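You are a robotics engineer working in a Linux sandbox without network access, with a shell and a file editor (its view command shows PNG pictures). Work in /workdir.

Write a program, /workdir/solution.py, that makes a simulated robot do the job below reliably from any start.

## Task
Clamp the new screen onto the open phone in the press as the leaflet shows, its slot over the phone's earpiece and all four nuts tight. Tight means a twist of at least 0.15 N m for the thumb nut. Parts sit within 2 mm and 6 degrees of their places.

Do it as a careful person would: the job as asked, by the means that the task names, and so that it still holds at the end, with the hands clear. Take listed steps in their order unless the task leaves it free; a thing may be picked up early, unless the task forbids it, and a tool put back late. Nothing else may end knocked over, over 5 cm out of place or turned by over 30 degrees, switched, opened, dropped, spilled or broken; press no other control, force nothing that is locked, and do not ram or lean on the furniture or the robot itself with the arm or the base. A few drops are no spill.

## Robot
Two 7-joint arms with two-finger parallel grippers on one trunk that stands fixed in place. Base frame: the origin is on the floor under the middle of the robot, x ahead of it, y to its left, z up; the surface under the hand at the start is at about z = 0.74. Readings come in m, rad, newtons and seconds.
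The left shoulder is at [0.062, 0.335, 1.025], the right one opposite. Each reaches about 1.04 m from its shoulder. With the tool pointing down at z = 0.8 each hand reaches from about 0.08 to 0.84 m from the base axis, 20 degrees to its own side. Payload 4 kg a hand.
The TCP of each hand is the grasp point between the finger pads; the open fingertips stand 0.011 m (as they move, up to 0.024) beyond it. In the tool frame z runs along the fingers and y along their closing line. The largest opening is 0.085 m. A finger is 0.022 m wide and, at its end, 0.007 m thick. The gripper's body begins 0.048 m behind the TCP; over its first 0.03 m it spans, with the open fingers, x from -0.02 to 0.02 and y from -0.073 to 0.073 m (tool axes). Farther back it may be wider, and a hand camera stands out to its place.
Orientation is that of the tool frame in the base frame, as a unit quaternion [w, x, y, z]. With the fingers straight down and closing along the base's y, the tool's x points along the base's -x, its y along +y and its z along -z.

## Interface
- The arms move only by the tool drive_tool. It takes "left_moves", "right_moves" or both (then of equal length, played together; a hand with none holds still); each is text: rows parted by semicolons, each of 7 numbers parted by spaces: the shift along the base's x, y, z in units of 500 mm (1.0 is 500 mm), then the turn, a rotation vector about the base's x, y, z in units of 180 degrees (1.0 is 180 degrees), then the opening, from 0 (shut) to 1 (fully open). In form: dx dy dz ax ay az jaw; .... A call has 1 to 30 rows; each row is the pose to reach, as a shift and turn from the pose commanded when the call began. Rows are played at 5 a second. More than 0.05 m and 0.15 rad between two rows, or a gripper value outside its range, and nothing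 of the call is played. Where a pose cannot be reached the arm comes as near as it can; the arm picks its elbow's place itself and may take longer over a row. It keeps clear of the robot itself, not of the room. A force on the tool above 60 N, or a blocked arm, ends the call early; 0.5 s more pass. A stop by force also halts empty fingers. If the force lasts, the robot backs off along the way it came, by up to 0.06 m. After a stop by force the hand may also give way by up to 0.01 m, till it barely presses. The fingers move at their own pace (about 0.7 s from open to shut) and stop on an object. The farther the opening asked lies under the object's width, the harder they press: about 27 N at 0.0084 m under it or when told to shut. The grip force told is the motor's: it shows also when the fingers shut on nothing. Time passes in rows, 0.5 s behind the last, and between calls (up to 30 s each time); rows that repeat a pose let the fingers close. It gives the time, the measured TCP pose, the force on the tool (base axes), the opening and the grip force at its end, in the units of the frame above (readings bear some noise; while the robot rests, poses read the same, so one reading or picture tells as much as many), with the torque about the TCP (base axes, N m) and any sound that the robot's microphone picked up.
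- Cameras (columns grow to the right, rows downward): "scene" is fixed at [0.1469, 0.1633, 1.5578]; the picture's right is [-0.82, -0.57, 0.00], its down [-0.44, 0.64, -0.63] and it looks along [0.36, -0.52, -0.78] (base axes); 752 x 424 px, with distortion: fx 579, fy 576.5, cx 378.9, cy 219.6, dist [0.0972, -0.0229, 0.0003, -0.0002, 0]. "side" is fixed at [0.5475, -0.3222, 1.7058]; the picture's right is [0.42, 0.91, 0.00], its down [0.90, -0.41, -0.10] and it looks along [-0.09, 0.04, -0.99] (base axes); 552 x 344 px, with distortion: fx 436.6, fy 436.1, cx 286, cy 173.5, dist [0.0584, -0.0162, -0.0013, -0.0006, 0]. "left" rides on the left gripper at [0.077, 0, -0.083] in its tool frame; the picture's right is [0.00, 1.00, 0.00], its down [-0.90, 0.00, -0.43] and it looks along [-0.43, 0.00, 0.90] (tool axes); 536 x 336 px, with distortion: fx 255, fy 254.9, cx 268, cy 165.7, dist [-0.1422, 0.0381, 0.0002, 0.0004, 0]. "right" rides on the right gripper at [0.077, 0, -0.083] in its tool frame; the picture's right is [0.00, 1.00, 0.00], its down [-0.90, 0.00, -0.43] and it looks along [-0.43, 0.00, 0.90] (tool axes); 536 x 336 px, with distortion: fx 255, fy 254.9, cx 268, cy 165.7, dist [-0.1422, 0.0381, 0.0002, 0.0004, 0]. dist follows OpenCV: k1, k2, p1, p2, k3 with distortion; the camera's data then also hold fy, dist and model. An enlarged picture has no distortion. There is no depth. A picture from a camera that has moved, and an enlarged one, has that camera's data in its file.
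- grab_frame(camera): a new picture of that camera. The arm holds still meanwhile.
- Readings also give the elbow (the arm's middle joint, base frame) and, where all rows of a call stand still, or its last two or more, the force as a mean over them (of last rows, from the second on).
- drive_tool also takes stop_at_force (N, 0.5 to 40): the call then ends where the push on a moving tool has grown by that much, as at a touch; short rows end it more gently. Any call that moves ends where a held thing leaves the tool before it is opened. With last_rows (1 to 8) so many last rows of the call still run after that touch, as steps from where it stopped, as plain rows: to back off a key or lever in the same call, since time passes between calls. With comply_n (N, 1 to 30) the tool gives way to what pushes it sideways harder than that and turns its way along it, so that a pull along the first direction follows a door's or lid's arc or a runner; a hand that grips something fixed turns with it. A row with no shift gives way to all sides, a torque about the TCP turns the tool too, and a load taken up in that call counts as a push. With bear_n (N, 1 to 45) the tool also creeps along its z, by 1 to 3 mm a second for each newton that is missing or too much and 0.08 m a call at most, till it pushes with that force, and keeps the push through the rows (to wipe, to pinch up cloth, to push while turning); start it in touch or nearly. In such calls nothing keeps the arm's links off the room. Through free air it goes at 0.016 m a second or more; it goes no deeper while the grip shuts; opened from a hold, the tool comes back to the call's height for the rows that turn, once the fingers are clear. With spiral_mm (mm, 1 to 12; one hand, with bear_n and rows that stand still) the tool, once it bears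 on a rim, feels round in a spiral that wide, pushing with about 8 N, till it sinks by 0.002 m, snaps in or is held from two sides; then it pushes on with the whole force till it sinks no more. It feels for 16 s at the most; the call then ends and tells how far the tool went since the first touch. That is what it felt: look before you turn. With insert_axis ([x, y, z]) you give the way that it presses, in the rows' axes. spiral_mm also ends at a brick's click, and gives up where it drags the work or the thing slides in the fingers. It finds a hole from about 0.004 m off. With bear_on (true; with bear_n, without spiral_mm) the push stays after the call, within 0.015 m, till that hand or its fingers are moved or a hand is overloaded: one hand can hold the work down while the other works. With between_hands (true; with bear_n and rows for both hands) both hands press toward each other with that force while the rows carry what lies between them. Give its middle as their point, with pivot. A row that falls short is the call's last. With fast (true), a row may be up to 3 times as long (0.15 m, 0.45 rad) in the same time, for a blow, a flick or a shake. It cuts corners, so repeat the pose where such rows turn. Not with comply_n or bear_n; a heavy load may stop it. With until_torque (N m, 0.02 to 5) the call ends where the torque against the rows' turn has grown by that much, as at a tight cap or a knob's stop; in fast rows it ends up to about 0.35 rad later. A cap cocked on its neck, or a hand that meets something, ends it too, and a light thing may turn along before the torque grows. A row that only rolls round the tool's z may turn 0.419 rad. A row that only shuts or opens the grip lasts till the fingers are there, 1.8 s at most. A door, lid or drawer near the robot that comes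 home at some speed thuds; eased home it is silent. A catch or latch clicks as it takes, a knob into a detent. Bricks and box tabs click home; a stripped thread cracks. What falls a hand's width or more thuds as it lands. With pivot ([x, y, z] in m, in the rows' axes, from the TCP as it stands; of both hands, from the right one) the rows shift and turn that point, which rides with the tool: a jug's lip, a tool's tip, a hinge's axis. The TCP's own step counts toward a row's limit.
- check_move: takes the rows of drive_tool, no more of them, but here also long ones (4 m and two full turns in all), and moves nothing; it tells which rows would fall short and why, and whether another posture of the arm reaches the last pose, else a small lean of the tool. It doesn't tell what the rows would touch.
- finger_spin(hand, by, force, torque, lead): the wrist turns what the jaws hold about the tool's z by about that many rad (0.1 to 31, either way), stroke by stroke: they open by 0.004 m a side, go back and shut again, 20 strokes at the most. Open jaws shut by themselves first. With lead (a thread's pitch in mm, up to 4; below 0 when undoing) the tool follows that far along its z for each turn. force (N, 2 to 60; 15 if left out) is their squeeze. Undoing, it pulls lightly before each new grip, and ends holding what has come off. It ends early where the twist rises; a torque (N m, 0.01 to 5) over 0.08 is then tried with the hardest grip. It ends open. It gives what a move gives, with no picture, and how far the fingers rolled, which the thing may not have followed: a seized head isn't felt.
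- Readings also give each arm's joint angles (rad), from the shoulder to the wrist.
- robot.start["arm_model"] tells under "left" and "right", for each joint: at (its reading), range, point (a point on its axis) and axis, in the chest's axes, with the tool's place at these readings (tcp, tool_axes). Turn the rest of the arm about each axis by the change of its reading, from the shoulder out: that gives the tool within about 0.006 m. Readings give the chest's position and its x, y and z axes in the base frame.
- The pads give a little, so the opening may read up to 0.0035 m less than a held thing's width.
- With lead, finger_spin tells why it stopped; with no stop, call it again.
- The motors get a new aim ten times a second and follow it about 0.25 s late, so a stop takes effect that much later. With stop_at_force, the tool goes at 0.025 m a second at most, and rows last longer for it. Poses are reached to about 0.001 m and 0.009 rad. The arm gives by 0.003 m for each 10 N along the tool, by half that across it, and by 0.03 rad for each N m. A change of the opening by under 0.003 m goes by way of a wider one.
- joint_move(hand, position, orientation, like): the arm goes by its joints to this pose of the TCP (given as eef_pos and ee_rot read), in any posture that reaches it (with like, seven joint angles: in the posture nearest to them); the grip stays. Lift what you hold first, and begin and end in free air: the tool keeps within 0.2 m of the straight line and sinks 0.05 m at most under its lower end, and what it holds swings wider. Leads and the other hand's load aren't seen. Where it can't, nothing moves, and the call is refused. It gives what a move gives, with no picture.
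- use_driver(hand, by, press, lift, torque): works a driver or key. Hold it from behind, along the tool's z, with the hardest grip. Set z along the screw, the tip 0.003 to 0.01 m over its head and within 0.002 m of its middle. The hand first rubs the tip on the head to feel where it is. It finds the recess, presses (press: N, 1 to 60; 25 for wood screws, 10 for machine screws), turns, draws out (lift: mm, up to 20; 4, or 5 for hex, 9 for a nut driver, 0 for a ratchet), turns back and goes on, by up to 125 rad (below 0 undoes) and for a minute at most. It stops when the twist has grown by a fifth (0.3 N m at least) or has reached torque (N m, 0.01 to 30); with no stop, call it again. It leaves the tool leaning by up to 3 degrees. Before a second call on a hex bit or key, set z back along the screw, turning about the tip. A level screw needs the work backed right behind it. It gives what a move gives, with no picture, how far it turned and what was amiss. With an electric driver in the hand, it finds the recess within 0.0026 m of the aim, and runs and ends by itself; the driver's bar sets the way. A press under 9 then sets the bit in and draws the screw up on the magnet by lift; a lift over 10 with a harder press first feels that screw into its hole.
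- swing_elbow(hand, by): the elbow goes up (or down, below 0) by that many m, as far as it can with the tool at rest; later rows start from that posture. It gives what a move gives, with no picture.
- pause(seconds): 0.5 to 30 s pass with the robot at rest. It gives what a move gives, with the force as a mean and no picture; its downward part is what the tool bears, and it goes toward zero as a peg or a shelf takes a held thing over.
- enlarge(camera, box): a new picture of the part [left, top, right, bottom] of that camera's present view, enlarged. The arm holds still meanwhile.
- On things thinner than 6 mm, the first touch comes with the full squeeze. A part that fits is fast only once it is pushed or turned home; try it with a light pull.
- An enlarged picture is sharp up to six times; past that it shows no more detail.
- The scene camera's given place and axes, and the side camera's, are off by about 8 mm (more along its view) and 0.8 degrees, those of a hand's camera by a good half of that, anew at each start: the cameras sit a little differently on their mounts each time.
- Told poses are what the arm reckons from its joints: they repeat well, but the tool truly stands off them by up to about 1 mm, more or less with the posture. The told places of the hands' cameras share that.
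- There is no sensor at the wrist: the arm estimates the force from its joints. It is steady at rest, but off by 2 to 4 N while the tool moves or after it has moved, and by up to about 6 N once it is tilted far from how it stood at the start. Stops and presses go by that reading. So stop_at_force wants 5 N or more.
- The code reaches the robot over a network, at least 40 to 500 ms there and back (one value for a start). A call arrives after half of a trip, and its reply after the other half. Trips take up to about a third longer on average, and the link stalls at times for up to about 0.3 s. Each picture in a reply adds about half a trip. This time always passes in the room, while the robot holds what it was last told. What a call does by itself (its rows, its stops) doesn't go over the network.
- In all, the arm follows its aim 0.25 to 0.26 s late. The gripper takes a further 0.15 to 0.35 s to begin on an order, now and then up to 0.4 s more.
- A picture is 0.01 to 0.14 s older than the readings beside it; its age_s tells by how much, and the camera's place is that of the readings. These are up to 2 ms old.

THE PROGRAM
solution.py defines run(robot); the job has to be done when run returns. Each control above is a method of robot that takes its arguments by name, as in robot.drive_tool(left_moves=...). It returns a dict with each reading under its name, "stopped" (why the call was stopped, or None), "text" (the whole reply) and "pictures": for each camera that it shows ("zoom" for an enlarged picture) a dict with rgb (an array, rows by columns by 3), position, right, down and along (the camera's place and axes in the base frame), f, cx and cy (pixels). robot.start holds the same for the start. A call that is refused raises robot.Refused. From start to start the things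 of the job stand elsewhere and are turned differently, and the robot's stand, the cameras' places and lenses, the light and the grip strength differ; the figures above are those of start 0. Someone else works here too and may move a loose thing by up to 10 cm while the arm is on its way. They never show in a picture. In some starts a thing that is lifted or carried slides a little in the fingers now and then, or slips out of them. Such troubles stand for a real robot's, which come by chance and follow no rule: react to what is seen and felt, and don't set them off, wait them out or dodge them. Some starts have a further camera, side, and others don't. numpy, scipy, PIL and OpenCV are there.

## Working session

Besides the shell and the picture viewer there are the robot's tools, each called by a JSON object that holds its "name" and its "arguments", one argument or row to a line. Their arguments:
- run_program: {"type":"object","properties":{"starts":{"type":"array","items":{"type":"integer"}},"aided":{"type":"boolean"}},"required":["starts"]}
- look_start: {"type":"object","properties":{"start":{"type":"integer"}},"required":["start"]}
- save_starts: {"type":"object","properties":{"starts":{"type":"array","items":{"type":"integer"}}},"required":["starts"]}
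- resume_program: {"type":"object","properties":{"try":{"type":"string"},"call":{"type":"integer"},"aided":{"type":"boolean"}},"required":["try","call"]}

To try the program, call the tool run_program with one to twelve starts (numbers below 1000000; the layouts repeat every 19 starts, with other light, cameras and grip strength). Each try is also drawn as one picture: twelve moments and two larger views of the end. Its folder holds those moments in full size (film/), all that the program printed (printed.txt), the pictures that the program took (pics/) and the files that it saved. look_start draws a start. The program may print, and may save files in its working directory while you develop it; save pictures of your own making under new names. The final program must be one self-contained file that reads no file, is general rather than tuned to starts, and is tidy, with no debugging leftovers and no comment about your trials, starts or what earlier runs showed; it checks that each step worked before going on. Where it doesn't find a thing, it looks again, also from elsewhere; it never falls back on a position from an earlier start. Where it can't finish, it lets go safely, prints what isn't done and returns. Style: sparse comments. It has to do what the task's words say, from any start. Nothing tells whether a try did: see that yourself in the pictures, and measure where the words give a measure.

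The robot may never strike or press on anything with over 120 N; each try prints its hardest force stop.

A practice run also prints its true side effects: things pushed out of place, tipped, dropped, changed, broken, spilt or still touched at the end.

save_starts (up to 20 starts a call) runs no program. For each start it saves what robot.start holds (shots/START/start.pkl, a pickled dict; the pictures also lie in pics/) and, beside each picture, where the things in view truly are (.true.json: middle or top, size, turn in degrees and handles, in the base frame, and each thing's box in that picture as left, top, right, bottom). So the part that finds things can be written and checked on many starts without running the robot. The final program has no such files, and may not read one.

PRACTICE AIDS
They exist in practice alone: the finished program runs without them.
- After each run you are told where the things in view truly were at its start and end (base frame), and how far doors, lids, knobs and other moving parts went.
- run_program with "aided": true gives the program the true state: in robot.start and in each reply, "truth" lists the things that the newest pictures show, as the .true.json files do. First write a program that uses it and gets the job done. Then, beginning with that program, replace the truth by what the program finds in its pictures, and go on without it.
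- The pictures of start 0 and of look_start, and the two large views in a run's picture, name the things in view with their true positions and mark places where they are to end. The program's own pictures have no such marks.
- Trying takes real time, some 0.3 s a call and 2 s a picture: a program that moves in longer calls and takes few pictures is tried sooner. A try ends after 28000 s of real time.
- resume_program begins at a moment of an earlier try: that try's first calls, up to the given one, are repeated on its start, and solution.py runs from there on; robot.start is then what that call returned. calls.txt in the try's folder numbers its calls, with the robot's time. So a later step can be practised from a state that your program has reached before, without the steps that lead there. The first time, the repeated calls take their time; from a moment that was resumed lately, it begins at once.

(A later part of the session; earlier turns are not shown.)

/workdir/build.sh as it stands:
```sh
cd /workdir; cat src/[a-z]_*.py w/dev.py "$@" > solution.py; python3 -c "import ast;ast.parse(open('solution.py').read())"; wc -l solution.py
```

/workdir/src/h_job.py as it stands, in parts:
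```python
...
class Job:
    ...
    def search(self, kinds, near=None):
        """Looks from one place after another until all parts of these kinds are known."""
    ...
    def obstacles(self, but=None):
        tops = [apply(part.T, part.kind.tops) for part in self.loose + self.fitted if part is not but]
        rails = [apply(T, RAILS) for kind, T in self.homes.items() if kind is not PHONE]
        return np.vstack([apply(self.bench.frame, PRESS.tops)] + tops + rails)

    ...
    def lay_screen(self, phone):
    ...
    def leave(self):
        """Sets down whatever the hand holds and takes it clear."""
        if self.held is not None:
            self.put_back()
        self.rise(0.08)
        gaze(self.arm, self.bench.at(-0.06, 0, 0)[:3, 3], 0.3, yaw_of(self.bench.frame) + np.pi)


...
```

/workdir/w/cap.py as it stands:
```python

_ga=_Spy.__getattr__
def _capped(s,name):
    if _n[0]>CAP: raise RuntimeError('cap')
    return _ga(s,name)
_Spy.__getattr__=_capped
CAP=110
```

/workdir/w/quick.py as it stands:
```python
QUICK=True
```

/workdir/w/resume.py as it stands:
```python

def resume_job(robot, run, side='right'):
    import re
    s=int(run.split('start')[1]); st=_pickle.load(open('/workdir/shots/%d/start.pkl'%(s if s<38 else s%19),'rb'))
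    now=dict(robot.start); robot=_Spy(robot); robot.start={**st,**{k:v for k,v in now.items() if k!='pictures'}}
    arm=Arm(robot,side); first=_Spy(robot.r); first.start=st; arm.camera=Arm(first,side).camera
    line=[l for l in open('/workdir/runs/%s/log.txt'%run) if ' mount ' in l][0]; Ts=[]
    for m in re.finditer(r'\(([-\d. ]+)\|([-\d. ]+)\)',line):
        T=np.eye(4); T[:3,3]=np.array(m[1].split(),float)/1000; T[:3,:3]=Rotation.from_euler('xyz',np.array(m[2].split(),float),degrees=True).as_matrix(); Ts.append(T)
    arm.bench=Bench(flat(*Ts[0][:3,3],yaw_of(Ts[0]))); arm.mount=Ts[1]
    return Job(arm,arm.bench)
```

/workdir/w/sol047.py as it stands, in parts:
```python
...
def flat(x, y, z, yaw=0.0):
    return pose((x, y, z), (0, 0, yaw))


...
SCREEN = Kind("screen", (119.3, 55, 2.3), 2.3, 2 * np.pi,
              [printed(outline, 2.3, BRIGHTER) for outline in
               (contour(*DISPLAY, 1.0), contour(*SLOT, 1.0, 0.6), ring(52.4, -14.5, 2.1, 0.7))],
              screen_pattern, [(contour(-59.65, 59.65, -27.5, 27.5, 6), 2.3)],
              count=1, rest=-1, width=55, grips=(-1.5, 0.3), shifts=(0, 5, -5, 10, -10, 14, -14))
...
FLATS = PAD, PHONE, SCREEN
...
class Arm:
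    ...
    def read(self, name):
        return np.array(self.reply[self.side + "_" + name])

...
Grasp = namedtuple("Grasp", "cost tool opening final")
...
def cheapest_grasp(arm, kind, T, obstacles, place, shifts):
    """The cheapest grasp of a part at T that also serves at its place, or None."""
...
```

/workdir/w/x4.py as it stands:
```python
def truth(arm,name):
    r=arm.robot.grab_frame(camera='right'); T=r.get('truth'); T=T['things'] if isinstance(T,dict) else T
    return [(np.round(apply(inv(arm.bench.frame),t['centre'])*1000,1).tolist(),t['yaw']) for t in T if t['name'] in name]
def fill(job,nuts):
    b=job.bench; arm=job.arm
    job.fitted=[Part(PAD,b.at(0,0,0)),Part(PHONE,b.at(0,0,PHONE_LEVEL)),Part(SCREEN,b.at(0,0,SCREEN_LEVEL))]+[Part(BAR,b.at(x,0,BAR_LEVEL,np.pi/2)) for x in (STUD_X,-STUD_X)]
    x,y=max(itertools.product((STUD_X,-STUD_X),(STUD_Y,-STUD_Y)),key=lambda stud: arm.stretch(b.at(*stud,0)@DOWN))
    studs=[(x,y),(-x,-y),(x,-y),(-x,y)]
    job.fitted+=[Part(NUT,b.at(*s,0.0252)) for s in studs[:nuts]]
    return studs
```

View /workdir/w/a.png

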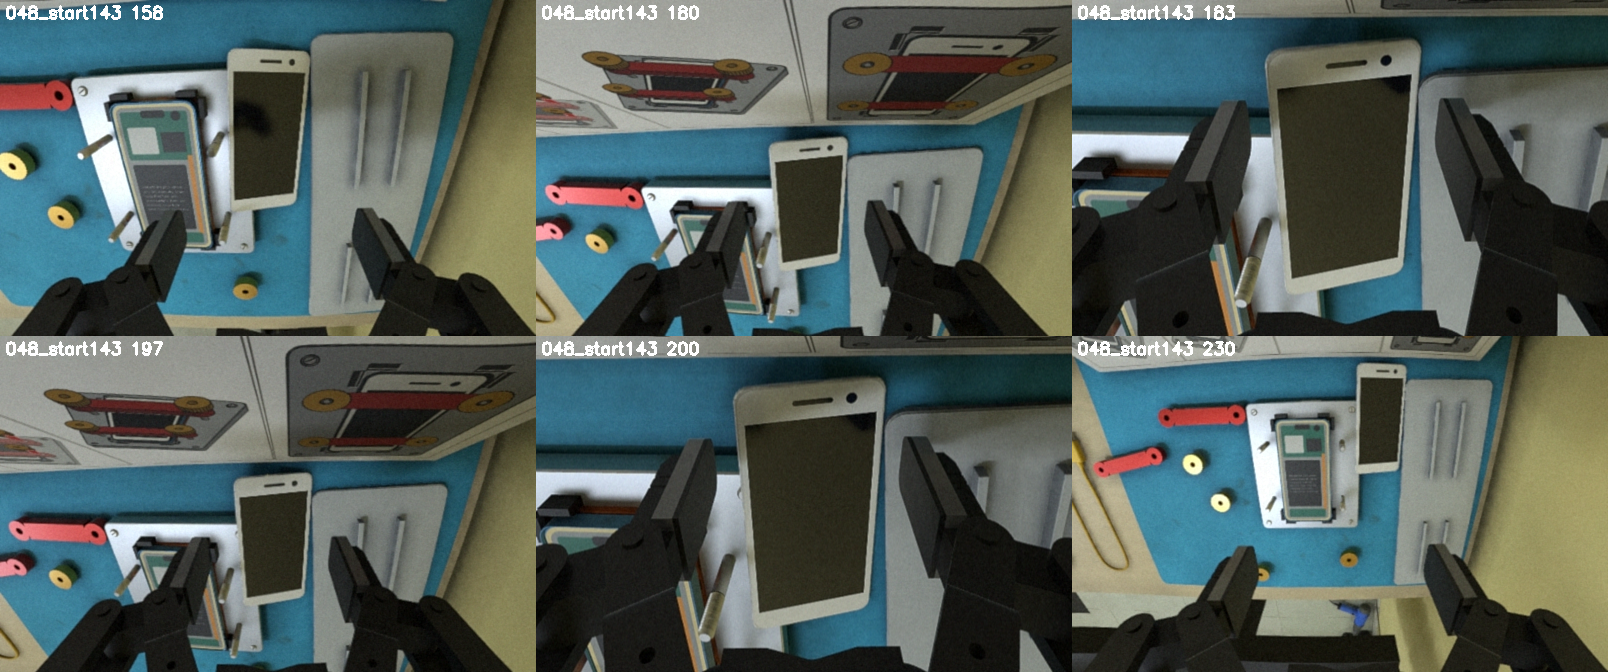

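```bash
cd /workdir; sed -n 88,110p runs/044_start143/calls.txt | tr '\n' ';'; cat > w/x10.py <<'E'

def run(robot):
    job=resume_job(robot,'044_start143'); arm=job.arm; b=job.bench
    fill(job,0); job.fitted=job.fitted[:2]
    job.search([SCREEN])
    job.homes={kd:flat(*p) for kd,p in zip(FLATS,_pickle.load(open('/workdir/w/homes.pkl','rb'))[143%19])}
    plan,put_back=job.plan,job.put_back
    def forced(part,place):
        g=cheapest_grasp(arm,part.kind,part.T,job.obstacles(part),part.T,np.array([0.038]))
        return Grasp(g.cost,g.tool,g.opening,False)
    def back():
        job.plan=plan; put_back()
    job.plan,job.put_back=forced,back
    try:
        job.lay_screen(job.fitted[1]); print('DONE')
    except Trouble as t:
        print('TROUBLE',t)
    job.leave()
E
sh build.sh w/quick.py w/resume.py w/x4.py w/x10.py w/cap.py
```

```text
88 202.6 s drive_tool;89 202.7 s enlarge;90 205.3 s drive_tool;91 206.1 s drive_tool;92 208.0 s drive_tool;93 209.6 s drive_tool;94 209.8 s enlarge;95 211.7 s drive_tool;96 213.6 s joint_move;97 213.7 s grab_frame;98 215.7 s drive_tool;99 218.8 s drive_tool;100 218.9 s enlarge;101 220.1 s drive_tool;102 221.9 s drive_tool;103 224.2 s drive_tool;104 224.4 s enlarge;105 227.5 s drive_tool;106 227.7 s enlarge;107 229.5 s joint_move;108 231.1 s drive_tool;109 232.0 s drive_tool;110 232.1 s enlarge;1854 solution.py
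```

{"name": "resume_program", "arguments": {
  "try": "044_start143",
  "call": 94
}}

```text
start 143: the program ran to its end; ended at 331 s after 74 calls; force stops 0; side effects: none; picture: runs/049_start143/film.png
truly, at the start (base frame, m): press pad middle [0.451, -0.471, 0.755], turned -84.0 degrees; open phone middle [0.479, -0.048, 0.746], turned 96.0 degrees; new screen middle [0.603, -0.461, 0.754], turned -88.0 degrees; pressure bar middle [0.587, -0.077, 0.748], turned -80.0 degrees; pressure bar middle [0.638, -0.189, 0.748], turned -91.0 degrees; thumb nut middle [0.529, -0.19, 0.749], turned -164.0 degrees; thumb nut middle [0.439, -0.356, 0.749], turned -10.0 degrees; thumb nut middle [0.413, -0.227, 0.749], turned -118.0 degrees; thumb nut middle [0.581, -0.168, 0.749], turned -13.0 degrees; yellow usb plug middle [0.607, 0.003, 0.744], turned -90.0 degrees; yellow patch lead middle [0.488, 0.025, 0.742]; yellow barrel plug middle [0.608, 0.047, 0.745], turned -90.0 degrees; white usb plug middle [0.607, 0.111, 0.744], turned -90.0 degrees; white patch lead middle [0.489, 0.133, 0.742]; leaflet middle [0.789, -0.285, 0.875], turned -90.0 degrees; long parts mat middle [0.527, -0.466, 0.747], turned -86.0 degrees
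truly, at the end (base frame, m): press pad middle [0.57, -0.305, 0.756], turned -90.0 degrees; open phone middle [0.57, -0.305, 0.762], turned -90.0 degrees; new screen middle [0.57, -0.305, 0.766], turned -90.0 degrees; pressure bar middle [0.587, -0.077, 0.748], turned -80.0 degrees; pressure bar middle [0.638, -0.189, 0.748], turned -91.0 degrees; thumb nut middle [0.53, -0.192, 0.749], turned -163.0 degrees; thumb nut middle [0.439, -0.356, 0.749], turned -10.0 degrees; thumb nut middle [0.413, -0.227, 0.749], turned -118.0 degrees; thumb nut middle [0.582, -0.167, 0.749], turned -12.0 degrees; long parts mat middle [0.527, -0.466, 0.747], turned -86.0 degrees; leaflet middle [0.789, -0.285, 0.875], turned -90.0 degrees; yellow usb plug middle [0.607, 0.003, 0.744], turned -90.0 degrees; yellow patch lead middle [0.488, 0.025, 0.742]; blue patch lead middle [0.488, 0.241, 0.743]; yellow barrel plug middle [0.608, 0.047, 0.745], turned -90.0 degrees
DONE
```

```bash
cd /workdir; cp w/sol047.py solution.py; grep -v "notice \(bar\|nut\)" runs/049_start143/log.txt | cut -c1-200 | head -50; cmp solution.py runs/047_start161/solution.py && echo same-as-tested; grep -n "#" solution.py; grep -nE "open\(|pickle|truth|log\(|keep\(|QUICK" solution.py; python3 -c "
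import ast
src=open('solution.py').read(); t=ast.parse(src)
import re
names=[n.name for n in ast.walk(t) if isinstance(n,(ast.FunctionDef,ast.ClassDef))]+[x.id for n in t.body if isinstance(n,ast.Assign) for tg in n.targets for x in ast.walk(tg) if isinstance(x,ast.Name)]
print('unused:',[n for n in names if len(re.findall(r'\b'+n+r'\b',src))<2])"
```

```text
[4]   notice screen 1 [0.94] (33.4 -156.1 -1.0 | 0.0 0.0 1.8)
[4] install screen 214.1
[7]   notice screen 1 [0.92, 0.92] (33.1 -155.7 -1.0 | 0.0 0.0 1.9)
[7]  grasp 2.0208 (-38.0 0.0 18.5 | 180.0 0.0 -0.0) 0.063
[10]  low look 1.0 (33.0 -155.8 -0.7 | 0.0 0.1 1.9) 
[13]  closed 0.0547 35.8 (37.9 0.3 19.2 | -180.0 -0.1 -0.1)
[14]  hold 1.0 (37.9 0.3 18.9 | 179.8 -0.2 -0.2) (0.0 -0.3 0.3 | -0.2 0.0 0.2)
[16]  hold 1.0 (38.0 -0.1 19.0 | 179.7 -0.2 -0.1) (0.1 0.3 -0.1 | -0.2 0.0 -0.0)
[16]  spot (33.1 -155.7 -1.1 | 0.0 0.0 2.0)
[20] install screen 242.2
[24]   notice screen 1 [0.88, 0.88] (32.3 -155.8 -1.0 | 0.0 0.0 2.0)
[24]  grasp 0.0111 (0.0 -0.0 18.5 | 180.0 0.0 -0.0) 0.063
[27]  low look 1.0 (32.4 -155.8 -0.6 | 0.0 0.0 2.0) 
[30]  closed 0.0547 36.4 (-0.1 0.1 18.6 | -180.0 0.0 -0.1)
[31]  hold 1.0 (-0.1 0.1 18.4 | 179.8 -0.0 -0.1) (-0.1 -0.1 0.2 | -0.2 0.0 0.1)
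[32]  lost
[37]  seated 0.4333 (-0.1 0.2 6.6 | -0.1 0.9 -0.3)
[39]  seated 0.2556 (-0.7 -2.2 -3.7 | 0.4 -2.0 0.9)
[39] install screen 270.0
[41]   notice screen 1 [0.94, 0.94, 0.94, 0.23, 0.15, 0.15] (30.6 -161.1 -1.0 | 0.0 0.0 9.2)
[44]   notice screen 1 [0.88, 0.88] (30.8 -161.2 -1.0 | 0.0 0.0 9.3)
[44]  grasp 0.0248 (0.0 -0.0 18.5 | 180.0 0.0 -0.0) 0.063
[47]  low look 1.0 (30.6 -161.0 -0.6 | -0.0 0.0 9.3) 
[50]  closed 0.0547 35.9 (0.1 0.4 18.4 | -179.8 0.0 0.1)
[51]  hold 1.0 (0.2 0.1 18.2 | -179.6 0.1 0.2) (0.1 -0.1 0.2 | 0.4 -0.1 -0.2)
[53]  hold 1.0 (0.4 -0.1 18.4 | -179.3 0.0 0.2) (0.2 0.2 -0.1 | 0.3 0.0 -0.0)
[55]  local press 0.3482 (-0.6 0.1 0.0 | -0.0 -0.0 -0.1)
[55]  hold 1.0 (-0.1 0.2 18.2 | -179.1 -0.0 0.2) (-0.5 -0.3 0.1 | 0.2 0.1 -0.0)
[60]  hold 1.0 (0.2 -0.1 18.2 | -179.0 0.1 0.1) (0.2 0.3 0.0 | 0.1 -0.1 0.1)
[61]  down True 0.0033 0.0121 (0.7 0.3 3.3 | 0.4 -0.1 0.2) [-1.4  0.2  1.3]
[64]  recentred (-0.3 -0.1 3.6 | -0.2 0.0 -0.2)
[67]  seated 1.0 (-0.5 0.2 -0.1 | 0.0 0.1 -0.1)
[71]  screen top 0.013
same-as-tested
195:# Edge samples are rows of: point (mm), tangent, outward direction, the normals of the two faces
196:# that meet there, and the colour change to expect on the way out (zero for any change).
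418:# A fallen nut may lie hub up, or stand on its edge with the hub toward x. DISC is the height of its disc's middle.
426:# A fallen bar may lie with its black strip up, or on its side with the strip toward -y.
625:        # Unlike a shadow, the strip ends sharply, 2 mm from the body.
954:# tool is the tool's pose in the part's frame. A grasp that isn't final only serves to set the part down elsewhere.
1052:        # The hand leans less than the part, so that the lower finger gets down to the lower edge.
1078:        # A steep part would topple onto its face if pushed at its upper edge.
1082:        # The pushed side follows the fingers while the far side trails.
1133:        # The pads take the disc near their lowest corner, which just clears the mat.
1519:                    # The phone's rim deflects the fingertips while the screen still hangs above it.
1571:            # A part that was dropped or nudged may have come to lie at its place.
626:        shade = np.log(top.brightness)
unused: []
```

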